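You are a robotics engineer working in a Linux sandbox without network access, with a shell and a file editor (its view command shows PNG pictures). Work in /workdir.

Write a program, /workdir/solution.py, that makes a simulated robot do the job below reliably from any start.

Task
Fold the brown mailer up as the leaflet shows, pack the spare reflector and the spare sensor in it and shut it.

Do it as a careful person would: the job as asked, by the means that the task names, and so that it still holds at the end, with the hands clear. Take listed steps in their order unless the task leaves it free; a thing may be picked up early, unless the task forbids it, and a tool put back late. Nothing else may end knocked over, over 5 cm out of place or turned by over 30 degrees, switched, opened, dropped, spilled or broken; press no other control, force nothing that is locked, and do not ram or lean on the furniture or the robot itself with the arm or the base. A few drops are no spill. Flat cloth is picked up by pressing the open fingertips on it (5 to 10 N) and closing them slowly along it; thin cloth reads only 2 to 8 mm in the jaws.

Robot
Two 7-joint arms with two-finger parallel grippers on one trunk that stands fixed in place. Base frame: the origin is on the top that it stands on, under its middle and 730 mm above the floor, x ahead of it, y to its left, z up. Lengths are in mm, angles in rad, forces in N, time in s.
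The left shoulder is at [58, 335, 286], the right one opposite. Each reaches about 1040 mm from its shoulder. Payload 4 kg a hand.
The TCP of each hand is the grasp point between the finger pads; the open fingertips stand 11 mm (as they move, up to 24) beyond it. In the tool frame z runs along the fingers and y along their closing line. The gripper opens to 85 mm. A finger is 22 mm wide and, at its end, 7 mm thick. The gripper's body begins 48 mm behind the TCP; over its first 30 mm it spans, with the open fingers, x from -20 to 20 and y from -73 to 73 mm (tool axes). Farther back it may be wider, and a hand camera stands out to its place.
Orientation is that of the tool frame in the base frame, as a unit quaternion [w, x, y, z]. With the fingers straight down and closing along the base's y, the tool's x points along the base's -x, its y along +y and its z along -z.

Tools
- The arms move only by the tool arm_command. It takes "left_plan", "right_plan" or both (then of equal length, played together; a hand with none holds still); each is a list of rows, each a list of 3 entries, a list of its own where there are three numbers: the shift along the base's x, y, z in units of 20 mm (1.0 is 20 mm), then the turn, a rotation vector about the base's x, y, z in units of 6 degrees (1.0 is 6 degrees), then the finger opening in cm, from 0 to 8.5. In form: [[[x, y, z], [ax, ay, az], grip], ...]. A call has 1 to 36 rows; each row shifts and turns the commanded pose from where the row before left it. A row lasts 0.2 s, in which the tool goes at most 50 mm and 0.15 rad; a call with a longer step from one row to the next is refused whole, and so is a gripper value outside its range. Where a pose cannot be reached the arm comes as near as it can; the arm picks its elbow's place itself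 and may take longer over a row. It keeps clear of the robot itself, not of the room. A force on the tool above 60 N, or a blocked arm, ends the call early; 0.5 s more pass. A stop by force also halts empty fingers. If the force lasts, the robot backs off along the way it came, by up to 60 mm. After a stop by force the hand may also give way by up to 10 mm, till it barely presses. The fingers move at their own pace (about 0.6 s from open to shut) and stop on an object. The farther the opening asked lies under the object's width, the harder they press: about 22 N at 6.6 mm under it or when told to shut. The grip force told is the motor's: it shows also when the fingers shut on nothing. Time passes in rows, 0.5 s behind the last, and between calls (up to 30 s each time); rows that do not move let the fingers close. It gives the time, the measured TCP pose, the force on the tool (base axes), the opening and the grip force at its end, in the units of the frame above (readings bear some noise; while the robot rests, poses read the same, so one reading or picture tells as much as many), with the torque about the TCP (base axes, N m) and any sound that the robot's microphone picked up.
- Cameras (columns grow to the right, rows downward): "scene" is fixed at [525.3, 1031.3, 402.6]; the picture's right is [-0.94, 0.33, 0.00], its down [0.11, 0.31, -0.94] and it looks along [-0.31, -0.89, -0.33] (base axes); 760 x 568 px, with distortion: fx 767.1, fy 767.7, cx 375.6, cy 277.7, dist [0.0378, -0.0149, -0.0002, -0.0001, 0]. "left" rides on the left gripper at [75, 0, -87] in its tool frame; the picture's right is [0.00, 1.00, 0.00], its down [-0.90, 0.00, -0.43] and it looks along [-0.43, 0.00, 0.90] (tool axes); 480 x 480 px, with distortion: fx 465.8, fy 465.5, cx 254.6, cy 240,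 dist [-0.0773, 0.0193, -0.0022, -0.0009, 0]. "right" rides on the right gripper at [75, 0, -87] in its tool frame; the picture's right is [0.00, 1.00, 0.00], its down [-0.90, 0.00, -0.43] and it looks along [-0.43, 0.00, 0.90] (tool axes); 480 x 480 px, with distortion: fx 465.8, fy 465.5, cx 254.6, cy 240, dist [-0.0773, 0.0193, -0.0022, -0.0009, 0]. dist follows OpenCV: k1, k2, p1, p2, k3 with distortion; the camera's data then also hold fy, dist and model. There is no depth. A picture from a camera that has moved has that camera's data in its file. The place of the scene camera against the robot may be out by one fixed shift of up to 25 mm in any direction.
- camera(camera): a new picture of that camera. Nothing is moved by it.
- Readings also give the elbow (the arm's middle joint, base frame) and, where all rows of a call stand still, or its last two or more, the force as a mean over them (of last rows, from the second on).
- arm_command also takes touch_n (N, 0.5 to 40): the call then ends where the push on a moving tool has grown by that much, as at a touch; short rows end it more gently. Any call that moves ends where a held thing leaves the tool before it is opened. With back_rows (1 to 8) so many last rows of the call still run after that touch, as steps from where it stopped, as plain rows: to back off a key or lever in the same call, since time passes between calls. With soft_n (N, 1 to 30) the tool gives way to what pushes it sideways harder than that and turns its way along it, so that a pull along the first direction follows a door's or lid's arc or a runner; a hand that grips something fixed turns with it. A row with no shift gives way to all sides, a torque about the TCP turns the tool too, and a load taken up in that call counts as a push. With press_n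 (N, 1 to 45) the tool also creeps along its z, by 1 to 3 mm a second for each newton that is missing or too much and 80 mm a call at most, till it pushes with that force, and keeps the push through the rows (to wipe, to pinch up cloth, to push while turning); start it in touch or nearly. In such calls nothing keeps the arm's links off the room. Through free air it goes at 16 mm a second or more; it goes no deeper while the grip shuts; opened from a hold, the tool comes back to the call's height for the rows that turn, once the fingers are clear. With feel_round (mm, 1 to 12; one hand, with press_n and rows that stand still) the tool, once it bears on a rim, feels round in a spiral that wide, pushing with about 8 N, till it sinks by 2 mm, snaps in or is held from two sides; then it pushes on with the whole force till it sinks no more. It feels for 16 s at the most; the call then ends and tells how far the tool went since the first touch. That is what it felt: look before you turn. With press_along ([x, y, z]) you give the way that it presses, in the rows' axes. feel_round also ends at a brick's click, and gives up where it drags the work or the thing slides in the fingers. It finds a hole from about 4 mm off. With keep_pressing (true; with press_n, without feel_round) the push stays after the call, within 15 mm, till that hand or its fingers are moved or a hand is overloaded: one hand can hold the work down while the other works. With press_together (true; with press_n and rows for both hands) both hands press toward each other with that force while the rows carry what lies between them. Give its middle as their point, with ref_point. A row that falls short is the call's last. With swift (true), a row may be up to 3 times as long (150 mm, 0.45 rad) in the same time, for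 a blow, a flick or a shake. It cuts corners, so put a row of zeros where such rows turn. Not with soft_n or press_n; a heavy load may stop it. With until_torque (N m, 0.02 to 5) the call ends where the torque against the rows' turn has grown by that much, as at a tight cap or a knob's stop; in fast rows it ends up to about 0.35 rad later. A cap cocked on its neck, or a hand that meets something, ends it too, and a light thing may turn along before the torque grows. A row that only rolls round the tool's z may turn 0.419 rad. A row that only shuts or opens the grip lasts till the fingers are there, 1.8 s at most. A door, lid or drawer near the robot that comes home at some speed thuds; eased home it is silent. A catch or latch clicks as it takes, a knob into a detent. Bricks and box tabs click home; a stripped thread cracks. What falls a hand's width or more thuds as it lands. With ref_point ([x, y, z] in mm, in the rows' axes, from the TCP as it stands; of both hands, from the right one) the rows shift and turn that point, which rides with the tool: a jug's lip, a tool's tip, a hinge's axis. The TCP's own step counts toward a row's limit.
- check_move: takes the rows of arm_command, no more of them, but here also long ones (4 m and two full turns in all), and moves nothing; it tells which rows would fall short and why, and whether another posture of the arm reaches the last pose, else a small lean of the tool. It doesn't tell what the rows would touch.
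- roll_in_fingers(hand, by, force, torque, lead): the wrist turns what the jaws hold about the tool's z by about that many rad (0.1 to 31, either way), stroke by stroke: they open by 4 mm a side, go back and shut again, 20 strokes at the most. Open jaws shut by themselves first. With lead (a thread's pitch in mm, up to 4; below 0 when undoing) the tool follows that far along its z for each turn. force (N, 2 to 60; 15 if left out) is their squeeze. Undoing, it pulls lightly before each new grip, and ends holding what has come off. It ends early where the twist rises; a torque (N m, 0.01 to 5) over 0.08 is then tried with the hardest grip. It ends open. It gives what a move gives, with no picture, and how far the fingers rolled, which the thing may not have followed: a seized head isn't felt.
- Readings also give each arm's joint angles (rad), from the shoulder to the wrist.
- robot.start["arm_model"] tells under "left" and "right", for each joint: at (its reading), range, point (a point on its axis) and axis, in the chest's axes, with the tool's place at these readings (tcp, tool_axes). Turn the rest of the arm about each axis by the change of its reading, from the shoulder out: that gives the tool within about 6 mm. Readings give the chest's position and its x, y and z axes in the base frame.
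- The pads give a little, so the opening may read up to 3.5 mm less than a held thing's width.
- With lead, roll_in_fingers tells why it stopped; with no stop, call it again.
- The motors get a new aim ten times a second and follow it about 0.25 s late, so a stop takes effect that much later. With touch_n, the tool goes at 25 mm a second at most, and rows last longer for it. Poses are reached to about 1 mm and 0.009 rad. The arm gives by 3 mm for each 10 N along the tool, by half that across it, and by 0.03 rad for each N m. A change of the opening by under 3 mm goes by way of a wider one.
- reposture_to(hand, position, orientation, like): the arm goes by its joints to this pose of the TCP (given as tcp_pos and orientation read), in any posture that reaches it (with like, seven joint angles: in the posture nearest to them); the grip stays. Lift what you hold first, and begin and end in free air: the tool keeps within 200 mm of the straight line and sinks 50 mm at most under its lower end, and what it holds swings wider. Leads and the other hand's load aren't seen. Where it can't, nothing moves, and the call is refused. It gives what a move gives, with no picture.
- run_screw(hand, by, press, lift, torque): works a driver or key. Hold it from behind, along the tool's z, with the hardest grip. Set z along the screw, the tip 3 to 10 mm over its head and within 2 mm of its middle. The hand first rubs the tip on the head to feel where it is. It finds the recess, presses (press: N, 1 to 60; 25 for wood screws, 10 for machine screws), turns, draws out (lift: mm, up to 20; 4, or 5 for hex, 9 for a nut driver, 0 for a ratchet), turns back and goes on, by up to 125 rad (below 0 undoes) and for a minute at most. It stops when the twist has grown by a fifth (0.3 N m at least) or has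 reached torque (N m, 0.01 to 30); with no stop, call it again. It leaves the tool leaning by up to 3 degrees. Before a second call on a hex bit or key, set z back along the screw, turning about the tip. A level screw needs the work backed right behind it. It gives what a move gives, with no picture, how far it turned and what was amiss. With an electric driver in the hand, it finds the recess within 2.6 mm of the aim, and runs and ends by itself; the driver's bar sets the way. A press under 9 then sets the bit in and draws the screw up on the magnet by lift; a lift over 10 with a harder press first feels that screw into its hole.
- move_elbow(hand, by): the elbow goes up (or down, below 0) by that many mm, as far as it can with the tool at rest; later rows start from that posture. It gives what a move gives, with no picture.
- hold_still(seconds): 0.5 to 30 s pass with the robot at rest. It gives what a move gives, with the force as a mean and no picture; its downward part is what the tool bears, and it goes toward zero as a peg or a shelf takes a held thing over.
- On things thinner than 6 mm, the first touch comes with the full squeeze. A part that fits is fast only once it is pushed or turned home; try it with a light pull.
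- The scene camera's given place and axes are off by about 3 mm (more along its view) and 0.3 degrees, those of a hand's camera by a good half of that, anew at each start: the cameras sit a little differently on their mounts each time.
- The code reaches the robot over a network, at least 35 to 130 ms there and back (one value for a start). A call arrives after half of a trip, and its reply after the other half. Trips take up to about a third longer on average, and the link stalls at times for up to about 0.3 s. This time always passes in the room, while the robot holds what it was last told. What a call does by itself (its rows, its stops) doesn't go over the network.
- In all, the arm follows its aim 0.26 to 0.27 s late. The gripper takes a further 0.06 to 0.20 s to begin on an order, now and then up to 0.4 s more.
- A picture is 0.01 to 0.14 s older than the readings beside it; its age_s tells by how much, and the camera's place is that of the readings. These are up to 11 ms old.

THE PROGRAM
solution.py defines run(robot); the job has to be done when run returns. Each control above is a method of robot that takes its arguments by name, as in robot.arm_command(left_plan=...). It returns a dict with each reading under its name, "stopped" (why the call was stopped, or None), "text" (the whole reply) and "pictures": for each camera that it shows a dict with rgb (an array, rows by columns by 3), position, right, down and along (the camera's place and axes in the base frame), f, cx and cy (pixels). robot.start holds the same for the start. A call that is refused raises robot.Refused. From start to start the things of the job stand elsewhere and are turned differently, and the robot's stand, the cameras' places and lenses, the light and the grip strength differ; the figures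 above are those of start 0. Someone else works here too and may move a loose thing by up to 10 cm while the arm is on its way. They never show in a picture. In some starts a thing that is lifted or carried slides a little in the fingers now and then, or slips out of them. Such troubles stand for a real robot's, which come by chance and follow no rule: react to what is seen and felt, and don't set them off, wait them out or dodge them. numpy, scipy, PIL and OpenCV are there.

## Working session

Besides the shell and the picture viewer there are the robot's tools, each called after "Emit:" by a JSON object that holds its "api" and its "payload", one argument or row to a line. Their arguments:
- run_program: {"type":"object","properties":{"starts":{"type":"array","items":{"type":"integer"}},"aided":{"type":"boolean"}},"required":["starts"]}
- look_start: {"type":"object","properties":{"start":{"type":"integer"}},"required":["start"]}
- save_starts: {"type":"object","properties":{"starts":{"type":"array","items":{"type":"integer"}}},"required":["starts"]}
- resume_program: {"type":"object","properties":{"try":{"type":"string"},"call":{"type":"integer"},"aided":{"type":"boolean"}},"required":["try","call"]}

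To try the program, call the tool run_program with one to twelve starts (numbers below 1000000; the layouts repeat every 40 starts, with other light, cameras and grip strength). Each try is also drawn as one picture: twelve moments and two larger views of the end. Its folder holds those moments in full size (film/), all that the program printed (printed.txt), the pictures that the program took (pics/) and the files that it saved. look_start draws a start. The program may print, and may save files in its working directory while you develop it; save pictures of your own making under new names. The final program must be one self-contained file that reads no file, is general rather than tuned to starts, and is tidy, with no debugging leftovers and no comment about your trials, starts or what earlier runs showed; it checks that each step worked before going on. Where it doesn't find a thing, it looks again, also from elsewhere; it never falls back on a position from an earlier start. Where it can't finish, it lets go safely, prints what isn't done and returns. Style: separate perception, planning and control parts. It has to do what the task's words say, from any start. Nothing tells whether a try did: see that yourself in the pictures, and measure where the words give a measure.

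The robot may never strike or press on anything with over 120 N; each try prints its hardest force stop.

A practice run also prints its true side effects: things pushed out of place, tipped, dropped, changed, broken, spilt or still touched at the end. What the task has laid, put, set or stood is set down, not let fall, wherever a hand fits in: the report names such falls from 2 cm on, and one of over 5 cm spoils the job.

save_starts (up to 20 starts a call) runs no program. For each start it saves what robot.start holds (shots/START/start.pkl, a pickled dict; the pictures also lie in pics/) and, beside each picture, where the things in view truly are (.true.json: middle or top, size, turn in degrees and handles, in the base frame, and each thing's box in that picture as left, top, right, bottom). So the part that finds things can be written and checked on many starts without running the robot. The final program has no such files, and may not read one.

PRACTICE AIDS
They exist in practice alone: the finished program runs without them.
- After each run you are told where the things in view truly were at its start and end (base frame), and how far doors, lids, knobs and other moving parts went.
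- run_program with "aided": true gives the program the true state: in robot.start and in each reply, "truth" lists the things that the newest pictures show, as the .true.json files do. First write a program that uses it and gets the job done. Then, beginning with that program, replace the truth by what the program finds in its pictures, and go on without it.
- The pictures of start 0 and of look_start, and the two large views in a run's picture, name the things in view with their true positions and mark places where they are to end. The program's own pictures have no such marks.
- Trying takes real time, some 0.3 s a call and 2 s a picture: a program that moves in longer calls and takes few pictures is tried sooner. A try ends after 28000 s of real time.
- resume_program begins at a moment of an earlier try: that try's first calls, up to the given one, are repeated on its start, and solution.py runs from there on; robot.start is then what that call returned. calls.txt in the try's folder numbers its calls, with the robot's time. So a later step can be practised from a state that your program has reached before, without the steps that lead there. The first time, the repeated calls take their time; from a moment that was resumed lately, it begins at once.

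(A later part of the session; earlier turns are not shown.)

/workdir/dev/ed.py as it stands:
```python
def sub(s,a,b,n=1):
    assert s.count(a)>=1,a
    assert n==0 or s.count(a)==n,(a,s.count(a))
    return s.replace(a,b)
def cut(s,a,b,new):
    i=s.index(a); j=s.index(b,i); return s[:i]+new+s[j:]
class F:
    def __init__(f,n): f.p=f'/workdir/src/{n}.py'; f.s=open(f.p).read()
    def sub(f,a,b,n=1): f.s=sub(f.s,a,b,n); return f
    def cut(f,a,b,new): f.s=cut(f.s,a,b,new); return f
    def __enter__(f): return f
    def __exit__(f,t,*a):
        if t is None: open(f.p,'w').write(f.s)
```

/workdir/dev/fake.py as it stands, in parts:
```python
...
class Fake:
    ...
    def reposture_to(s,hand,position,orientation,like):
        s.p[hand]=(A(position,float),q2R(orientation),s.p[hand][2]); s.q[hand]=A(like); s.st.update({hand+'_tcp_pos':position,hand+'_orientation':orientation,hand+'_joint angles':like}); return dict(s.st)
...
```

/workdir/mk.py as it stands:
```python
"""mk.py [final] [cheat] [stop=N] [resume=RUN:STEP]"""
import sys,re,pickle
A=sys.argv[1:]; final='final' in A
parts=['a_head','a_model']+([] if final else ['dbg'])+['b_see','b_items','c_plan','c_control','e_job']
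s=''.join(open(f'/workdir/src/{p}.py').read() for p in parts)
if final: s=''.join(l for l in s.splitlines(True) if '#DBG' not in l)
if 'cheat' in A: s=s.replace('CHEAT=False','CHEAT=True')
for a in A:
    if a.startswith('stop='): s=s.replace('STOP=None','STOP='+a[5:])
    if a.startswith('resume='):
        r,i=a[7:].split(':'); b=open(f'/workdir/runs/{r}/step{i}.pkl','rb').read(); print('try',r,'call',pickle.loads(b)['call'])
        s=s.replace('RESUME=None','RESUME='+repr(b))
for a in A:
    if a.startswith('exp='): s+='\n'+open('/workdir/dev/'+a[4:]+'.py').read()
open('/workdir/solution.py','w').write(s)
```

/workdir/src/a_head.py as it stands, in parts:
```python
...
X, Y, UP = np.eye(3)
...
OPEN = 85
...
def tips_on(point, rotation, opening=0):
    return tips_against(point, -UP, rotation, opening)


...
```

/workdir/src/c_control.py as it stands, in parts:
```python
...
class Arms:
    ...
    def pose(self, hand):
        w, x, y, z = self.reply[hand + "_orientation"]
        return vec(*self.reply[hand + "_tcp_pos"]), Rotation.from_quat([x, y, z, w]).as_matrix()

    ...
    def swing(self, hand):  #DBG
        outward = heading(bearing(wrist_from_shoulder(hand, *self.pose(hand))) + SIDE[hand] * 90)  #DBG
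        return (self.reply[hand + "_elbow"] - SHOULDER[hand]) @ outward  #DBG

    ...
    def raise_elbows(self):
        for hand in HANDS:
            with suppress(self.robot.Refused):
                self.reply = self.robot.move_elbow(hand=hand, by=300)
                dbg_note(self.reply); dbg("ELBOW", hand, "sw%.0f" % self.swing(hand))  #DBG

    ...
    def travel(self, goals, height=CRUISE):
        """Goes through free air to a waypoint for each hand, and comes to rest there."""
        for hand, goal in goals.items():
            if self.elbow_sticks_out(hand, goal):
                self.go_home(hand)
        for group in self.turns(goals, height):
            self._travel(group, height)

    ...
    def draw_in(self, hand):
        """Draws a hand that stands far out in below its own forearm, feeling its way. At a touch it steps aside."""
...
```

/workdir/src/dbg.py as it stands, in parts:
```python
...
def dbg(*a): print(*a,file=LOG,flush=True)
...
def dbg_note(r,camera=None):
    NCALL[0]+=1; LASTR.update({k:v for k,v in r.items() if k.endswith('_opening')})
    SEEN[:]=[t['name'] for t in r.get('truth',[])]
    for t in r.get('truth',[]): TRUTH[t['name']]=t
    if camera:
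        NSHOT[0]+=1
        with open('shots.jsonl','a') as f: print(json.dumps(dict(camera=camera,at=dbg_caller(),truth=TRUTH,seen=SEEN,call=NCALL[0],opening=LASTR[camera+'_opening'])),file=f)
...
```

```bash
cd /workdir && python3 - <<'EOF'
import sys; sys.path.insert(0,'dev')
from ed import F
with F('e_job') as f:
    f.sub('''        self.arms.travel({hand: tips_on(point + 8 * UP, rotation, OPEN)})
''','''        self.arms.travel({hand: tips_on(point + 8 * UP, rotation, OPEN)}, 0)
''')
with F('c_control') as f:
    f.cut('''        with suppress(self.robot.Refused):
            self.reply = self.robot.reposture_to''','''    def draw_in(self''','''        for _ in range(2):
            with suppress(self.robot.Refused):
                self.reply = self.robot.reposture_to(hand=hand, position=self.homes[hand].tolist(), orientation=[0, 1, 0, 0],
                                                     like=[float(self.HOME[0] + inward), *self.HOME[1:]])
                dbg_note(self.reply); dbg("REPOSTURE", hand, self.pose(hand)[0], "sw%.0f" % self.swing(hand), self.reply["stopped"])  #DBG
                self.aim[hand] = self.pose(hand)
                return
            self.raise_elbows()

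''')
EOF
grep -H "^FAILED" runs/0[5-8]*_start*/log.txt | sed 's/(stopped in.*//' | cut -c1-130 | grep -v "^runs/05[0-4]" | awk -F: '{print $2}' | sort | uniq -c | sort -rn; grep -l "slipped" runs/0[5-8]*_start*/log.txt; for f in $(grep -l "slipped" runs/0[7-8]*_start*/log.txt); do echo $f; grep -B7 "slipped" $f | grep "ITEM\|left the tool\|heard" | cut -c1-200; done
```

```text
     12 FAILED close_first_side the half-rolled side wall is in the way of the back ear
      9 FAILED survey a hand did not get to its place 
      7 FAILED fold_front_wall the front wall does not stay up
      5 FAILED fold_front_wall the left hand was stopped 
      4 FAILED close_first_side the side wall does not click home
      3 FAILED fold_front_wall the front wall did not rise
      3 FAILED fold_front_wall a hand did not get to its place (out of reach)
      3 FAILED fold_front_wall a hand did not get to its place 
      3 FAILED close_second_side the right hand was stopped 
      3 FAILED clear_away the reflector slipped out of the fingers
      2 FAILED prepare_lid the left hand was stopped (out of reach)
      2 FAILED pack the sensor slipped out of the fingers
      2 FAILED clear_away the fingers missed the sensor
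      2 FAILED clear_away the fingers missed the reflector
      2 FAILED clear_away no hand can take the reflector
      1 FAILED survey a hand did not get to its place (out of reach)
      1 FAILED pack the sensor is not where it was seen
      1 FAILED pack the reflector slipped out of the fingers
      1 FAILED pack the fingers touched something above the sensor
      1 FAILED pack the fingers touched something above the reflector
      1 FAILED pack the fingers missed the sensor
      1 FAILED fold_front_wall the pinning hand does not bear on the blank
      1 FAILED fold_front_wall the blank has not come to the work place
      1 FAILED crease_side the inner wall did not rise
      1 FAILED crease_side an ear does not stay turned in
      1 FAILED close_second_side the second side wall did not click home
      1 FAILED close_second_side a hand did not get to its place (out of reach)
      1 FAILED clear_away the sensor slipped out of the fingers
      1 FAILED clear_away the hand with the reflector was stopped 
      1 FAILED clear_away the fingers touched something above the reflector
      1 FAILED clear_away no hand can take the sensor
runs/054_start1/log.txt
runs/057_start39/log.txt
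runs/069_start29/log.txt
runs/069_start52/log.txt
runs/069_start60/log.txt
runs/073_start1/log.txt
runs/080_start147/log.txt
runs/086_start26/log.txt
runs/073_start1/log.txt
#230 transfer:1444 r 284,-54,114 e11,-89,1 g34 | stopped in row 22 (right hand): the held thing left the tool; the commanded pose is now the measured one heard: thud
ITEM#233 find:1363 sensor [ 284.5 -173.3] -1 [0.54] err [-0.   0.6] 0 z11.0 t0
runs/080_start147/log.txt
#217 transfer:1454 l 296,224,60 e20,196,-52 g43 sw-71 | stopped in row 7 (left hand): the held thing left the tool; the commanded pose is now the measured one
ITEM#220 find:1373 reflector [311.9 313.9] 1 [0.9] err [ 1.9 -3.1] 0 z9.0 t0
runs/086_start26/log.txt
#27 transfer:1493 l 269,321,61 g44 | stopped in row 12 (left hand): the held thing left the tool; the commanded pose is now the measured one
ITEM#30 find:1411 reflector [247.7 304.7] 169 [0.87] err [ 1.7 -1.3] 0 z9.0 t0
```

```bash
cd /workdir && python3 mk.py && python3 -c "import ast;ast.parse(open('solution.py').read())"
```

```text
(no output)
```

Emit:
{"api": "run_program", "payload": {
  "starts": [148,149,150,151,153,155,159,163,169,130,164,157],
  "aided": true
}}

```text
start 148: the program ran to its end; ended at 639 s after 250 calls; force stops 0; side effects: none; picture: runs/088_start148/film.png
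truly, at the start (base frame, mm): brown mailer middle [265.0, 1.0, 2.0], turned 74.0 degrees; spare reflector middle [208.0, 393.0, 9.0], turned 162.0 degrees; brown mailer inside top [261.0, 2.0, 3.0], turned 74.0 degrees; spare sensor middle [223.0, -421.0, 11.0], turned 151.0 degrees; brown mailer right inner wall middle [322.0, 202.0, 2.0], turned to 0.0 degrees (shut 90.0, open 0.0); brown mailer left front ear middle [321.0, -155.0, 2.0], turned to -0.0 degrees (shut 90.0, open 0.0); brown mailer right wall top middle [313.0, 169.0, 2.0], turned to 0.0 degrees (shut 90.0, open 0.0); brown mailer right front ear middle [395.0, 104.0, 2.0], turned to -0.0 degrees (shut 90.0, open 0.0); brown mailer right outer wall middle [303.0, 136.0, 2.0], turned to 0.0 degrees (shut 90.0, open 0.0); brown mailer front wall middle [359.0, -25.0, 2.0], turned to 0.0 degrees (shut 90.0, open 0.0); brown mailer right back ear middle [209.0, 157.0, 2.0], turned to 0.0 degrees (shut 90.0, open 0.0); brown mailer left wall top middle [217.0, -167.0, 2.0], turned to 0.0 degrees (shut 90.0, open 0.0); brown mailer left inner wall middle [208.0, -200.0, 2.0], turned to 0.0 degrees (shut 90.0, open 0.0); brown mailer left outer wall middle [227.0, -133.0, 2.0], turned to 0.0 degrees (shut 90.0, open 0.0)
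truly, at the end (base frame, mm): brown mailer middle [277.0, -3.0, 2.0], turned 90.0 degrees; brown mailer right wall top middle [277.0, 103.0, 65.0], turned to 90.4 degrees (shut 90.0, open 0.0); brown mailer left wall top middle [277.0, -108.0, 65.0], turned to 90.0 degrees (shut 90.0, open 0.0); brown mailer right front ear middle [316.0, 103.0, 34.0], turned to 89.6 degrees (shut 90.0, open 0.0); brown mailer left front ear middle [316.0, -108.0, 34.0], turned to 89.6 degrees (shut 90.0, open 0.0); brown mailer right outer wall middle [277.0, 106.0, 33.0], turned to 89.5 degrees (shut 90.0, open 0.0); brown mailer right lid wing middle [274.0, 95.0, 39.0], turned to 89.0 degrees (shut 90.0, open 0.0); brown mailer right inner wall middle [277.0, 99.0, 33.0], turned to 89.0 degrees (shut 90.0, open 0.0); brown mailer left outer wall middle [277.0, -111.0, 33.0], turned to 89.5 degrees (shut 90.0, open 0.0); brown mailer left lid wing middle [274.0, -100.0, 39.0], turned to 89.0 degrees (shut 90.0, open 0.0); brown mailer left inner wall middle [277.0, -104.0, 34.0], turned to 89.3 degrees (shut 90.0, open 0.0); brown mailer lid middle [274.0, -3.0, 62.0], turned to 93.9 degrees (shut 90.0, open 0.0); brown mailer front wall middle [346.0, -2.0, 33.0], turned to 86.5 degrees (shut 90.0, open 0.0); brown mailer tuck flap middle [339.0, -2.0, 32.0], turned to 85.3 degrees (shut 90.0, open 0.0); brown mailer back wall middle [210.0, -3.0, 33.0], turned to 88.1 degrees (shut 90.0, open 0.0)
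truly, parts that move: brown mailer right inner wall turns from 90 (shut) to 0 (open) degrees: 0 at the start, 0 to 109.8 on the way, 89 at the end; brown mailer left front ear turns from 90 (shut) to 0 (open) degrees: -0 at the start, -78.9 to 169 on the way, 89.6 at the end; brown mailer right wall top turns from 90 (shut) to 0 (open) degrees: 0 at the start, 0 to 96.3 on the way, 90.4 at the end; brown mailer right front ear turns from 90 (shut) to 0 (open) degrees: -0 at the start, -78.9 to 170.9 on the way, 89.6 at the end; brown mailer right outer wall turns from 90 (shut) to 0 (open) degrees: 0 at the start, -0.1 to 90.4 on the way, 89.5 at the end; brown mailer front wall turns from 90 (shut) to 0 (open) degrees: 0 at the start, 0 to 161.7 on the way, 86.5 at the end; brown mailer right back ear turns from 90 (shut) to 0 (open) degrees: 0 at the start, 0 to 172 on the way, 89.6 at the end; brown mailer left wall top turns from 90 (shut) to 0 (open) degrees: 0 at the start, 0 to 93.2 on the way, 90 at the end
Done: the mailer is folded, packed and shut.

start 149: the program ran to its end; ended at 703 s after 279 calls; force stops 0; side effects: none; picture: runs/088_start149/film.png
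truly, at the start (base frame, mm): brown mailer middle [216.0, 4.0, 2.0], turned 61.0 degrees; spare reflector middle [256.0, 285.0, 9.0], turned -178.0 degrees; brown mailer inside top [212.0, 6.0, 3.0], turned 61.0 degrees; spare sensor middle [238.0, -290.0, 11.0], turned -83.0 degrees; brown mailer front wall middle [301.0, -44.0, 2.0], turned to 0.0 degrees (shut 90.0, open 0.0); brown mailer right inner wall middle [318.0, 186.0, 2.0], turned to 0.0 degrees (shut 90.0, open 0.0); brown mailer left front ear middle [234.0, -161.0, 2.0], turned to -0.0 degrees (shut 90.0, open 0.0); brown mailer right wall top middle [301.0, 156.0, 2.0], turned to 0.0 degrees (shut 90.0, open 0.0); brown mailer right front ear middle [366.0, 74.0, 2.0], turned to -0.0 degrees (shut 90.0, open 0.0); brown mailer right outer wall middle [284.0, 126.0, 2.0], turned to 0.0 degrees (shut 90.0, open 0.0); brown mailer right back ear middle [197.0, 169.0, 2.0], turned to 0.0 degrees (shut 90.0, open 0.0); brown mailer left outer wall middle [147.0, -118.0, 2.0], turned to 0.0 degrees (shut 90.0, open 0.0); brown mailer left wall top middle [130.0, -149.0, 2.0], turned to 0.0 degrees (shut 90.0, open 0.0); brown mailer left inner wall middle [114.0, -179.0, 2.0], turned to 0.0 degrees (shut 90.0, open 0.0)
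truly, at the end (base frame, mm): brown mailer middle [278.0, 0.0, 2.0], turned 91.0 degrees; brown mailer right wall top middle [277.0, 105.0, 64.0], turned to 92.0 degrees (shut 90.0, open 0.0); brown mailer left wall top middle [279.0, -105.0, 64.0], turned to 92.2 degrees (shut 90.0, open 0.0); brown mailer right front ear middle [316.0, 106.0, 34.0], turned to 89.5 degrees (shut 90.0, open 0.0); brown mailer left front ear middle [318.0, -105.0, 34.0], turned to 89.5 degrees (shut 90.0, open 0.0); brown mailer right outer wall middle [277.0, 109.0, 33.0], turned to 89.5 degrees (shut 90.0, open 0.0); brown mailer left outer wall middle [279.0, -108.0, 33.0], turned to 89.5 degrees (shut 90.0, open 0.0); brown mailer right lid wing middle [273.0, 97.0, 39.0], turned to 89.0 degrees (shut 90.0, open 0.0); brown mailer left lid wing middle [275.0, -97.0, 39.0], turned to 89.0 degrees (shut 90.0, open 0.0); brown mailer right inner wall middle [277.0, 102.0, 33.0], turned to 87.3 degrees (shut 90.0, open 0.0); brown mailer left inner wall middle [279.0, -101.0, 33.0], turned to 87.1 degrees (shut 90.0, open 0.0); brown mailer lid middle [273.0, 0.0, 62.0], turned to 95.2 degrees (shut 90.0, open 0.0); brown mailer front wall middle [347.0, 1.0, 33.0], turned to 85.3 degrees (shut 90.0, open 0.0); brown mailer tuck flap middle [340.0, 1.0, 32.0], turned to 83.8 degrees (shut 90.0, open 0.0); brown mailer back wall middle [210.0, -1.0, 33.0], turned to 86.8 degrees (shut 90.0, open 0.0)
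truly, parts that move: brown mailer front wall turns from 90 (shut) to 0 (open) degrees: 0 at the start, 0 to 161.9 on the way, 85.3 at the end; brown mailer right inner wall turns from 90 (shut) to 0 (open) degrees: 0 at the start, 0 to 108.8 on the way, 87.3 at the end; brown mailer left front ear turns from 90 (shut) to 0 (open) degrees: -0 at the start, -78.8 to 165.4 on the way, 89.5 at the end; brown mailer right wall top turns from 90 (shut) to 0 (open) degrees: 0 at the start, 0 to 96.6 on the way, 92 at the end; brown mailer right front ear turns from 90 (shut) to 0 (open) degrees: -0 at the start, -78.8 to 167.6 on the way, 89.5 at the end; brown mailer right outer wall turns from 90 (shut) to 0 (open) degrees: 0 at the start, -0.1 to 90.4 on the way, 89.5 at the end; brown mailer right back ear turns from 90 (shut) to 0 (open) degrees: 0 at the start, 0 to 172 on the way, 89.6 at the end; brown mailer left outer wall turns from 90 (shut) to 0 (open) degrees: 0 at the start, -0.1 to 90.4 on the way, 89.5 at the end
Done: the mailer is folded, packed and shut.

start 150: the program ran to its end; ended at 709 s after 283 calls; force stops 0; side effects: none; picture: runs/088_start150/film.png
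truly, at the start (base frame, mm): brown mailer middle [259.0, -49.0, 2.0], turned 75.0 degrees; spare reflector middle [266.0, 305.0, 9.0], turned -40.0 degrees; brown mailer inside top [255.0, -48.0, 3.0], turned 75.0 degrees; spare sensor middle [179.0, -399.0, 11.0], turned 53.0 degrees; brown mailer right front ear middle [388.0, 55.0, 2.0], turned to -0.0 degrees (shut 90.0, open 0.0); brown mailer right inner wall middle [314.0, 153.0, 2.0], turned to 0.0 degrees (shut 90.0, open 0.0); brown mailer right wall top middle [305.0, 119.0, 2.0], turned to 0.0 degrees (shut 90.0, open 0.0); brown mailer right outer wall middle [296.0, 86.0, 2.0], turned to 0.0 degrees (shut 90.0, open 0.0); brown mailer front wall middle [353.0, -75.0, 2.0], turned to 0.0 degrees (shut 90.0, open 0.0); brown mailer left front ear middle [316.0, -205.0, 2.0], turned to -0.0 degrees (shut 90.0, open 0.0); brown mailer right back ear middle [201.0, 107.0, 2.0], turned to 0.0 degrees (shut 90.0, open 0.0); brown mailer back wall middle [164.0, -23.0, 2.0], turned to -0.0 degrees (shut 90.0, open 0.0); brown mailer left wall top middle [212.0, -218.0, 2.0], turned to 0.0 degrees (shut 90.0, open 0.0); brown mailer left inner wall middle [203.0, -251.0, 2.0], turned to 0.0 degrees (shut 90.0, open 0.0); brown mailer left outer wall middle [221.0, -184.0, 2.0], turned to 0.0 degrees (shut 90.0, open 0.0); brown mailer right lid wing middle [102.0, 119.0, 2.0], turned to 0.0 degrees (shut 90.0, open 0.0)
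truly, at the end (base frame, mm): brown mailer middle [284.0, -3.0, 2.0], turned 90.0 degrees; brown mailer left wall top middle [284.0, -108.0, 65.0], turned to 90.6 degrees (shut 90.0, open 0.0); brown mailer right wall top middle [284.0, 103.0, 64.0], turned to 91.9 degrees (shut 90.0, open 0.0); brown mailer left front ear middle [323.0, -108.0, 33.0], turned to 89.6 degrees (shut 90.0, open 0.0); brown mailer right front ear middle [322.0, 103.0, 33.0], turned to 89.6 degrees (shut 90.0, open 0.0); brown mailer left outer wall middle [284.0, -111.0, 33.0], turned to 89.5 degrees (shut 90.0, open 0.0); brown mailer left lid wing middle [281.0, -100.0, 39.0], turned to 89.0 degrees (shut 90.0, open 0.0); brown mailer right outer wall middle [284.0, 106.0, 33.0], turned to 89.5 degrees (shut 90.0, open 0.0); brown mailer right lid wing middle [280.0, 95.0, 39.0], turned to 89.0 degrees (shut 90.0, open 0.0); brown mailer left inner wall middle [284.0, -104.0, 33.0], turned to 88.8 degrees (shut 90.0, open 0.0); brown mailer right inner wall middle [284.0, 99.0, 33.0], turned to 87.5 degrees (shut 90.0, open 0.0); brown mailer lid middle [280.0, -3.0, 62.0], turned to 94.5 degrees (shut 90.0, open 0.0); brown mailer front wall middle [352.0, -2.0, 33.0], turned to 86.6 degrees (shut 90.0, open 0.0); brown mailer tuck flap middle [346.0, -2.0, 32.0], turned to 84.6 degrees (shut 90.0, open 0.0); brown mailer back wall middle [216.0, -3.0, 33.0], turned to 87.5 degrees (shut 90.0, open 0.0)
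truly, parts that move: brown mailer right front ear turns from 90 (shut) to 0 (open) degrees: -0 at the start, -78.9 to 169.2 on the way, 89.6 at the end; brown mailer right inner wall turns from 90 (shut) to 0 (open) degrees: 0 at the start, 0 to 110.3 on the way, 87.5 at the end; brown mailer right wall top turns from 90 (shut) to 0 (open) degrees: 0 at the start, 0 to 96.1 on the way, 91.9 at the end; brown mailer right outer wall turns from 90 (shut) to 0 (open) degrees: 0 at the start, -0.1 to 90.4 on the way, 89.5 at the end; brown mailer front wall turns from 90 (shut) to 0 (open) degrees: 0 at the start, 0 to 161.8 on the way, 86.6 at the end; brown mailer left front ear turns from 90 (shut) to 0 (open) degrees: -0 at the start, -78.9 to 166.3 on the way, 89.6 at the end; brown mailer right back ear turns from 90 (shut) to 0 (open) degrees: 0 at the start, 0 to 172 on the way, 89.6 at the end; brown mailer back wall turns from 90 (shut) to 0 (open) degrees: -0 at the start, -0 to 87.5 on the way, 87.5 at the end
clear away: the fingers missed the reflector
Done: the mailer is folded, packed and shut.

start 151: the program ran to its end; ended at 663 s after 265 calls; force stops 0; side effects: none; picture: runs/088_start151/film.png
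truly, at the start (base frame, mm): brown mailer middle [236.0, -22.0, 2.0], turned 84.0 degrees; spare reflector middle [197.0, 371.0, 9.0], turned 123.0 degrees; brown mailer inside top [232.0, -21.0, 3.0], turned 84.0 degrees; spare sensor middle [184.0, -342.0, 11.0], turned 25.0 degrees; brown mailer left front ear middle [319.0, -165.0, 2.0], turned to -0.0 degrees (shut 90.0, open 0.0); brown mailer right front ear middle [346.0, 103.0, 2.0], turned to -0.0 degrees (shut 90.0, open 0.0); brown mailer front wall middle [333.0, -31.0, 2.0], turned to 0.0 degrees (shut 90.0, open 0.0); brown mailer left outer wall middle [222.0, -161.0, 2.0], turned to 0.0 degrees (shut 90.0, open 0.0); brown mailer left wall top middle [219.0, -196.0, 2.0], turned to 0.0 degrees (shut 90.0, open 0.0); brown mailer right inner wall middle [257.0, 186.0, 2.0], turned to 0.0 degrees (shut 90.0, open 0.0); brown mailer left inner wall middle [215.0, -230.0, 2.0], turned to 0.0 degrees (shut 90.0, open 0.0); brown mailer right wall top middle [253.0, 152.0, 2.0], turned to 0.0 degrees (shut 90.0, open 0.0); brown mailer right outer wall middle [250.0, 118.0, 2.0], turned to 0.0 degrees (shut 90.0, open 0.0); brown mailer left back ear middle [126.0, -146.0, 2.0], turned to 0.0 degrees (shut 90.0, open 0.0); brown mailer back wall middle [138.0, -12.0, 2.0], turned to -0.0 degrees (shut 90.0, open 0.0); brown mailer right back ear middle [153.0, 122.0, 2.0], turned to 0.0 degrees (shut 90.0, open 0.0)
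truly, at the end (base frame, mm): brown mailer middle [285.0, 1.0, 2.0], turned 90.0 degrees; brown mailer right wall top middle [284.0, 106.0, 64.0], turned to 92.6 degrees (shut 90.0, open 0.0); brown mailer left wall top middle [286.0, -104.0, 65.0], turned to 90.7 degrees (shut 90.0, open 0.0); brown mailer right front ear middle [322.0, 107.0, 33.0], turned to 89.6 degrees (shut 90.0, open 0.0); brown mailer left front ear middle [324.0, -104.0, 33.0], turned to 89.6 degrees (shut 90.0, open 0.0); brown mailer right outer wall middle [284.0, 110.0, 33.0], turned to 89.5 degrees (shut 90.0, open 0.0); brown mailer right lid wing middle [279.0, 98.0, 38.0], turned to 89.0 degrees (shut 90.0, open 0.0); brown mailer left outer wall middle [286.0, -107.0, 33.0], turned to 89.5 degrees (shut 90.0, open 0.0); brown mailer right inner wall middle [284.0, 103.0, 33.0], turned to 86.8 degrees (shut 90.0, open 0.0); brown mailer left lid wing middle [280.0, -96.0, 38.0], turned to 89.0 degrees (shut 90.0, open 0.0); brown mailer left inner wall middle [286.0, -100.0, 33.0], turned to 88.7 degrees (shut 90.0, open 0.0); brown mailer lid middle [279.0, 1.0, 62.0], turned to 96.0 degrees (shut 90.0, open 0.0); brown mailer front wall middle [353.0, 2.0, 33.0], turned to 86.8 degrees (shut 90.0, open 0.0); brown mailer tuck flap middle [346.0, 2.0, 32.0], turned to 83.0 degrees (shut 90.0, open 0.0); brown mailer back wall middle [216.0, 1.0, 33.0], turned to 86.0 degrees (shut 90.0, open 0.0)
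truly, parts that move: brown mailer left front ear turns from 90 (shut) to 0 (open) degrees: -0 at the start, -78.8 to 165.6 on the way, 89.6 at the end; brown mailer right front ear turns from 90 (shut) to 0 (open) degrees: -0 at the start, -78.8 to 171.1 on the way, 89.6 at the end; brown mailer front wall turns from 90 (shut) to 0 (open) degrees: 0 at the start, 0 to 162 on the way, 86.8 at the end; brown mailer left outer wall turns from 90 (shut) to 0 (open) degrees: 0 at the start, -0.1 to 90.4 on the way, 89.5 at the end; brown mailer left wall top turns from 90 (shut) to 0 (open) degrees: 0 at the start, 0 to 94.3 on the way, 90.7 at the end; brown mailer right inner wall turns from 90 (shut) to 0 (open) degrees: 0 at the start, 0 to 100.3 on the way, 86.8 at the end; brown mailer left inner wall turns from 90 (shut) to 0 (open) degrees: 0 at the start, 0 to 110.4 on the way, 88.7 at the end; brown mailer right wall top turns from 90 (shut) to 0 (open) degrees: 0 at the start, 0 to 97.2 on the way, 92.6 at the end
Done: the mailer is folded, packed and shut.

start 153: the program ran to its end; ended at 645 s after 254 calls; force stops 0; side effects: none; picture: runs/088_start153/film.png
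truly, at the start (base frame, mm): brown mailer middle [256.0, 28.0, 2.0], turned 56.0 degrees; spare reflector middle [269.0, 371.0, 9.0], turned 109.0 degrees; brown mailer inside top [252.0, 30.0, 3.0], turned 56.0 degrees; spare sensor middle [191.0, -397.0, 11.0], turned -174.0 degrees; brown mailer right inner wall middle [373.0, 201.0, 2.0], turned to 0.0 degrees (shut 90.0, open 0.0); brown mailer right wall top middle [354.0, 173.0, 2.0], turned to 0.0 degrees (shut 90.0, open 0.0); brown mailer right outer wall middle [334.0, 144.0, 2.0], turned to 0.0 degrees (shut 90.0, open 0.0); brown mailer right front ear middle [411.0, 86.0, 2.0], turned to -0.0 degrees (shut 90.0, open 0.0); brown mailer left front ear middle [260.0, -138.0, 2.0], turned to -0.0 degrees (shut 90.0, open 0.0); brown mailer front wall middle [337.0, -27.0, 2.0], turned to 0.0 degrees (shut 90.0, open 0.0); brown mailer right back ear middle [251.0, 194.0, 2.0], turned to 0.0 degrees (shut 90.0, open 0.0); brown mailer left outer wall middle [177.0, -88.0, 2.0], turned to 0.0 degrees (shut 90.0, open 0.0); brown mailer left wall top middle [157.0, -117.0, 2.0], turned to 0.0 degrees (shut 90.0, open 0.0); brown mailer left inner wall middle [138.0, -145.0, 2.0], turned to 0.0 degrees (shut 90.0, open 0.0); brown mailer right lid wing middle [161.0, 238.0, 2.0], turned to 0.0 degrees (shut 90.0, open 0.0)
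truly, at the end (base frame, mm): brown mailer middle [282.0, 4.0, 2.0], turned 89.0 degrees; brown mailer right wall top middle [285.0, 109.0, 64.0], turned to 92.2 degrees (shut 90.0, open 0.0); brown mailer left wall top middle [280.0, -101.0, 64.0], turned to 91.4 degrees (shut 90.0, open 0.0); brown mailer left front ear middle [319.0, -102.0, 34.0], turned to 89.6 degrees (shut 90.0, open 0.0); brown mailer right front ear middle [323.0, 108.0, 34.0], turned to 89.6 degrees (shut 90.0, open 0.0); brown mailer right outer wall middle [285.0, 112.0, 33.0], turned to 89.5 degrees (shut 90.0, open 0.0); brown mailer left outer wall middle [280.0, -105.0, 33.0], turned to 89.5 degrees (shut 90.0, open 0.0); brown mailer right lid wing middle [280.0, 101.0, 39.0], turned to 89.0 degrees (shut 90.0, open 0.0); brown mailer left lid wing middle [276.0, -94.0, 39.0], turned to 89.0 degrees (shut 90.0, open 0.0); brown mailer right inner wall middle [285.0, 105.0, 33.0], turned to 87.1 degrees (shut 90.0, open 0.0); brown mailer left inner wall middle [280.0, -98.0, 33.0], turned to 87.9 degrees (shut 90.0, open 0.0); brown mailer lid middle [277.0, 4.0, 62.0], turned to 95.1 degrees (shut 90.0, open 0.0); brown mailer front wall middle [351.0, 2.0, 33.0], turned to 86.6 degrees (shut 90.0, open 0.0); brown mailer tuck flap middle [344.0, 3.0, 32.0], turned to 83.9 degrees (shut 90.0, open 0.0); brown mailer back wall middle [214.0, 5.0, 33.0], turned to 86.9 degrees (shut 90.0, open 0.0)
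truly, parts that move: brown mailer right inner wall turns from 90 (shut) to 0 (open) degrees: 0 at the start, 0 to 110.1 on the way, 87.1 at the end; brown mailer right wall top turns from 90 (shut) to 0 (open) degrees: 0 at the start, 0 to 97.1 on the way, 92.2 at the end; brown mailer right outer wall turns from 90 (shut) to 0 (open) degrees: 0 at the start, -0.1 to 90.4 on the way, 89.5 at the end; brown mailer right front ear turns from 90 (shut) to 0 (open) degrees: -0 at the start, -78.9 to 171.4 on the way, 89.6 at the end; brown mailer left front ear turns from 90 (shut) to 0 (open) degrees: -0 at the start, -78.9 to 166.5 on the way, 89.6 at the end; brown mailer front wall turns from 90 (shut) to 0 (open) degrees: 0 at the start, 0 to 161.8 on the way, 86.6 at the end; brown mailer right back ear turns from 90 (shut) to 0 (open) degrees: 0 at the start, 0 to 172 on the way, 89.6 at the end; brown mailer left outer wall turns from 90 (shut) to 0 (open) degrees: 0 at the start, -0.1 to 90.4 on the way, 89.5 at the end
Done: the mailer is folded, packed and shut.

start 155: the program ran to its end; ended at 663 s after 267 calls; force stops 0; side effects: none; picture: runs/088_start155/film.png
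truly, at the start (base frame, mm): brown mailer middle [304.0, -39.0, 2.0], turned 75.0 degrees; spare reflector middle [206.0, 277.0, 9.0], turned -20.0 degrees; brown mailer inside top [300.0, -38.0, 3.0], turned 75.0 degrees; spare sensor middle [365.0, -398.0, 11.0], turned -124.0 degrees; brown mailer left front ear middle [363.0, -194.0, 2.0], turned to -0.0 degrees (shut 90.0, open 0.0); brown mailer right front ear middle [432.0, 67.0, 2.0], turned to -0.0 degrees (shut 90.0, open 0.0); brown mailer right inner wall middle [358.0, 163.0, 2.0], turned to 0.0 degrees (shut 90.0, open 0.0); brown mailer right wall top middle [349.0, 130.0, 2.0], turned to 0.0 degrees (shut 90.0, open 0.0); brown mailer right outer wall middle [340.0, 96.0, 2.0], turned to 0.0 degrees (shut 90.0, open 0.0); brown mailer left inner wall middle [250.0, -241.0, 2.0], turned to 0.0 degrees (shut 90.0, open 0.0); brown mailer left wall top middle [259.0, -208.0, 2.0], turned to 0.0 degrees (shut 90.0, open 0.0); brown mailer left outer wall middle [268.0, -174.0, 2.0], turned to 0.0 degrees (shut 90.0, open 0.0); brown mailer front wall middle [399.0, -64.0, 2.0], turned to 0.0 degrees (shut 90.0, open 0.0); brown mailer right back ear middle [245.0, 116.0, 2.0], turned to 0.0 degrees (shut 90.0, open 0.0); brown mailer left back ear middle [176.0, -144.0, 2.0], turned to 0.0 degrees (shut 90.0, open 0.0); brown mailer back wall middle [209.0, -14.0, 2.0], turned to -0.0 degrees (shut 90.0, open 0.0)
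truly, at the end (base frame, mm): brown mailer middle [285.0, 3.0, 2.0], turned 90.0 degrees; brown mailer right wall top middle [286.0, 109.0, 64.0], turned to 92.4 degrees (shut 90.0, open 0.0); brown mailer left wall top middle [285.0, -102.0, 64.0], turned to 91.8 degrees (shut 90.0, open 0.0); brown mailer right front ear middle [324.0, 108.0, 34.0], turned to 89.6 degrees (shut 90.0, open 0.0); brown mailer left front ear middle [324.0, -102.0, 34.0], turned to 89.6 degrees (shut 90.0, open 0.0); brown mailer right outer wall middle [286.0, 112.0, 33.0], turned to 89.5 degrees (shut 90.0, open 0.0); brown mailer left outer wall middle [285.0, -105.0, 33.0], turned to 89.5 degrees (shut 90.0, open 0.0); brown mailer right lid wing middle [282.0, 101.0, 39.0], turned to 89.0 degrees (shut 90.0, open 0.0); brown mailer left lid wing middle [281.0, -94.0, 39.0], turned to 89.0 degrees (shut 90.0, open 0.0); brown mailer right inner wall middle [286.0, 105.0, 33.0], turned to 86.9 degrees (shut 90.0, open 0.0); brown mailer left inner wall middle [285.0, -98.0, 33.0], turned to 87.6 degrees (shut 90.0, open 0.0); brown mailer lid middle [281.0, 3.0, 62.0], turned to 95.1 degrees (shut 90.0, open 0.0); brown mailer front wall middle [354.0, 3.0, 33.0], turned to 86.6 degrees (shut 90.0, open 0.0); brown mailer tuck flap middle [347.0, 3.0, 32.0], turned to 84.0 degrees (shut 90.0, open 0.0); brown mailer back wall middle [217.0, 4.0, 33.0], turned to 86.9 degrees (shut 90.0, open 0.0)
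truly, parts that move: brown mailer left front ear turns from 90 (shut) to 0 (open) degrees: -0 at the start, -78.8 to 167.9 on the way, 89.6 at the end; brown mailer right front ear turns from 90 (shut) to 0 (open) degrees: -0 at the start, -78.8 to 169.5 on the way, 89.6 at the end; brown mailer right inner wall turns from 90 (shut) to 0 (open) degrees: 0 at the start, 0 to 102.4 on the way, 86.9 at the end; brown mailer right wall top turns from 90 (shut) to 0 (open) degrees: 0 at the start, 0 to 95.4 on the way, 92.4 at the end; brown mailer right outer wall turns from 90 (shut) to 0 (open) degrees: 0 at the start, -0.1 to 90.4 on the way, 89.5 at the end; brown mailer left inner wall turns from 90 (shut) to 0 (open) degrees: 0 at the start, 0 to 110 on the way, 87.6 at the end; brown mailer left wall top turns from 90 (shut) to 0 (open) degrees: 0 at the start, 0 to 94.1 on the way, 91.8 at the end; brown mailer left outer wall turns from 90 (shut) to 0 (open) degrees: 0 at the start, -0.1 to 90.4 on the way, 89.5 at the end
Done: the mailer is folded, packed and shut.

start 159: the program ran to its end; ended at 678 s after 268 calls; force stops 0; side effects: none; picture: runs/088_start159/film.png
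truly, at the start (base frame, mm): brown mailer middle [163.0, -11.0, 2.0], turned 69.0 degrees; spare reflector middle [198.0, 362.0, 9.0], turned -126.0 degrees; brown mailer inside top [159.0, -10.0, 3.0], turned 69.0 degrees; spare sensor middle [225.0, -341.0, 11.0], turned 69.0 degrees; brown mailer right front ear middle [302.0, 79.0, 2.0], turned to -0.0 degrees (shut 90.0, open 0.0); brown mailer front wall middle [254.0, -47.0, 2.0], turned to 0.0 degrees (shut 90.0, open 0.0); brown mailer right inner wall middle [238.0, 184.0, 2.0], turned to 0.0 degrees (shut 90.0, open 0.0); brown mailer right wall top middle [226.0, 152.0, 2.0], turned to 0.0 degrees (shut 90.0, open 0.0); brown mailer left front ear middle [204.0, -172.0, 2.0], turned to -0.0 degrees (shut 90.0, open 0.0); brown mailer right outer wall middle [213.0, 119.0, 2.0], turned to 0.0 degrees (shut 90.0, open 0.0); brown mailer left outer wall middle [112.0, -142.0, 2.0], turned to 0.0 degrees (shut 90.0, open 0.0); brown mailer right back ear middle [121.0, 149.0, 2.0], turned to 0.0 degrees (shut 90.0, open 0.0)
truly, at the end (base frame, mm): brown mailer middle [284.0, 1.0, 2.0], turned 90.0 degrees; brown mailer right wall top middle [285.0, 106.0, 64.0], turned to 92.8 degrees (shut 90.0, open 0.0); brown mailer left wall top middle [283.0, -104.0, 64.0], turned to 92.4 degrees (shut 90.0, open 0.0); brown mailer right front ear middle [323.0, 106.0, 33.0], turned to 89.6 degrees (shut 90.0, open 0.0); brown mailer left front ear middle [322.0, -104.0, 33.0], turned to 89.6 degrees (shut 90.0, open 0.0); brown mailer right outer wall middle [285.0, 110.0, 33.0], turned to 89.5 degrees (shut 90.0, open 0.0); brown mailer right lid wing middle [280.0, 98.0, 39.0], turned to 89.0 degrees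 (shut 90.0, open 0.0); brown mailer left outer wall middle [283.0, -107.0, 33.0], turned to 89.5 degrees (shut 90.0, open 0.0); brown mailer right inner wall middle [285.0, 102.0, 33.0], turned to 86.5 degrees (shut 90.0, open 0.0); brown mailer left lid wing middle [279.0, -96.0, 39.0], turned to 89.0 degrees (shut 90.0, open 0.0); brown mailer left inner wall middle [283.0, -100.0, 33.0], turned to 87.0 degrees (shut 90.0, open 0.0); brown mailer lid middle [279.0, 1.0, 62.0], turned to 95.4 degrees (shut 90.0, open 0.0); brown mailer front wall middle [352.0, 1.0, 33.0], turned to 86.7 degrees (shut 90.0, open 0.0); brown mailer tuck flap middle [345.0, 1.0, 32.0], turned to 83.6 degrees (shut 90.0, open 0.0); brown mailer back wall middle [216.0, 1.0, 33.0], turned to 86.6 degrees (shut 90.0, open 0.0)
truly, parts that move: brown mailer right front ear turns from 90 (shut) to 0 (open) degrees: -0 at the start, -78.9 to 170.9 on the way, 89.6 at the end; brown mailer front wall turns from 90 (shut) to 0 (open) degrees: 0 at the start, 0 to 161.8 on the way, 86.7 at the end; brown mailer right inner wall turns from 90 (shut) to 0 (open) degrees: 0 at the start, 0 to 109.1 on the way, 86.5 at the end; brown mailer right wall top turns from 90 (shut) to 0 (open) degrees: 0 at the start, 0 to 97.9 on the way, 92.8 at the end; brown mailer left front ear turns from 90 (shut) to 0 (open) degrees: -0 at the start, -78.9 to 166.7 on the way, 89.6 at the end; brown mailer right outer wall turns from 90 (shut) to 0 (open) degrees: 0 at the start, -0.1 to 90.4 on the way, 89.5 at the end; brown mailer left outer wall turns from 90 (shut) to 0 (open) degrees: 0 at the start, -0.1 to 90.4 on the way, 89.5 at the end; brown mailer right back ear turns from 90 (shut) to 0 (open)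 degrees: 0 at the start, 0 to 172 on the way, 89.6 at the end
pack: the fingers missed the reflector
Done: the mailer is folded, packed and shut.

start 163: the program ran to its end; ended at 802 s after 300 calls; force stops 0; side effects: none; picture: runs/088_start163/film.png
truly, at the start (base frame, mm): brown mailer middle [177.0, 94.0, 2.0], turned -115.0 degrees; spare reflector middle [163.0, -202.0, 9.0], turned -124.0 degrees; brown mailer inside top [180.0, 93.0, 3.0], turned -115.0 degrees; spare sensor middle [313.0, 364.0, 11.0], turned -155.0 degrees; leaflet middle [496.0, 413.0, 133.0], turned -88.0 degrees; brown mailer lid middle [352.0, 11.0, 2.0], turned to -0.0 degrees (shut 90.0, open 0.0); brown mailer tuck flap middle [436.0, -29.0, 2.0], turned to -0.0 degrees (shut 90.0, open 0.0); brown mailer left lid wing middle [405.0, 119.0, 2.0], turned to 0.0 degrees (shut 90.0, open 0.0); brown mailer back wall middle [265.0, 52.0, 2.0], turned to -0.0 degrees (shut 90.0, open 0.0); brown mailer right lid wing middle [302.0, -98.0, 2.0], turned to 0.0 degrees (shut 90.0, open 0.0); brown mailer left back ear middle [322.0, 175.0, 2.0], turned to 0.0 degrees (shut 90.0, open 0.0); brown mailer right back ear middle [206.0, -69.0, 2.0], turned to 0.0 degrees (shut 90.0, open 0.0); brown mailer left outer wall middle [237.0, 221.0, 2.0], turned to 0.0 degrees (shut 90.0, open 0.0); brown mailer right outer wall middle [117.0, -32.0, 2.0], turned to 0.0 degrees (shut 90.0, open 0.0); brown mailer left wall top middle [252.0, 252.0, 2.0], turned to 0.0 degrees (shut 90.0, open 0.0); brown mailer left inner wall middle [266.0, 283.0, 2.0], turned to 0.0 degrees (shut 90.0, open 0.0)
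truly, at the end (base frame, mm): brown mailer middle [188.0, -159.0, 2.0], turned 90.0 degrees; brown mailer left wall top middle [188.0, -264.0, 64.0], turned to 92.4 degrees (shut 90.0, open 0.0); brown mailer right wall top middle [189.0, -54.0, 64.0], turned to 91.6 degrees (shut 90.0, open 0.0); brown mailer left front ear middle [226.0, -264.0, 34.0], turned to 89.6 degrees (shut 90.0, open 0.0); brown mailer right front ear middle [227.0, -54.0, 34.0], turned to 89.6 degrees (shut 90.0, open 0.0); brown mailer left outer wall middle [187.0, -267.0, 33.0], turned to 89.5 degrees (shut 90.0, open 0.0); brown mailer right outer wall middle [189.0, -50.0, 33.0], turned to 89.5 degrees (shut 90.0, open 0.0); brown mailer left lid wing middle [182.0, -256.0, 38.0], turned to 89.0 degrees (shut 90.0, open 0.0); brown mailer left inner wall middle [188.0, -260.0, 33.0], turned to 86.9 degrees (shut 90.0, open 0.0); brown mailer right lid wing middle [184.0, -61.0, 38.0], turned to 89.0 degrees (shut 90.0, open 0.0); brown mailer right inner wall middle [189.0, -58.0, 33.0], turned to 87.8 degrees (shut 90.0, open 0.0); brown mailer left back ear middle [149.0, -264.0, 34.0], turned to 89.5 degrees (shut 90.0, open 0.0); brown mailer lid middle [182.0, -159.0, 62.0], turned to 96.0 degrees (shut 90.0, open 0.0); brown mailer front wall middle [257.0, -159.0, 33.0], turned to 86.6 degrees (shut 90.0, open 0.0); brown mailer tuck flap middle [249.0, -159.0, 32.0], turned to 83.0 degrees (shut 90.0, open 0.0); brown mailer back wall middle [120.0, -158.0, 33.0], turned to 86.1 degrees (shut 90.0, open 0.0)
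truly, parts that move: brown mailer lid turns from 90 (shut) to 0 (open) degrees: -0 at the start, -25.9 to 96 on the way, 96 at the end; brown mailer tuck flap turns from 90 (shut) to 0 (open) degrees: -0 at the start, -0 to 111.7 on the way, 83 at the end; brown mailer left lid wing turns from 90 (shut) to 0 (open) degrees: 0 at the start, 0 to 95.9 on the way, 89 at the end; brown mailer back wall turns from 90 (shut) to 0 (open) degrees: -0 at the start, -0.1 to 88.5 on the way, 86.1 at the end; brown mailer right lid wing turns from 90 (shut) to 0 (open) degrees: 0 at the start, -0.2 to 95.1 on the way, 89 at the end; brown mailer left back ear turns from 90 (shut) to 0 (open) degrees: 0 at the start, 0 to 172 on the way, 89.5 at the end; brown mailer right back ear turns from 90 (shut) to 0 (open) degrees: 0 at the start, 0 to 172 on the way, 89.5 at the end; brown mailer left outer wall turns from 90 (shut) to 0 (open) degrees: 0 at the start, -0.1 to 90.4 on the way, 89.5 at the end
Done: the mailer is folded, packed and shut.

start 169: the program ran to its end; ended at 775 s after 298 calls; force stops 0; side effects: none; picture: runs/088_start169/film.png
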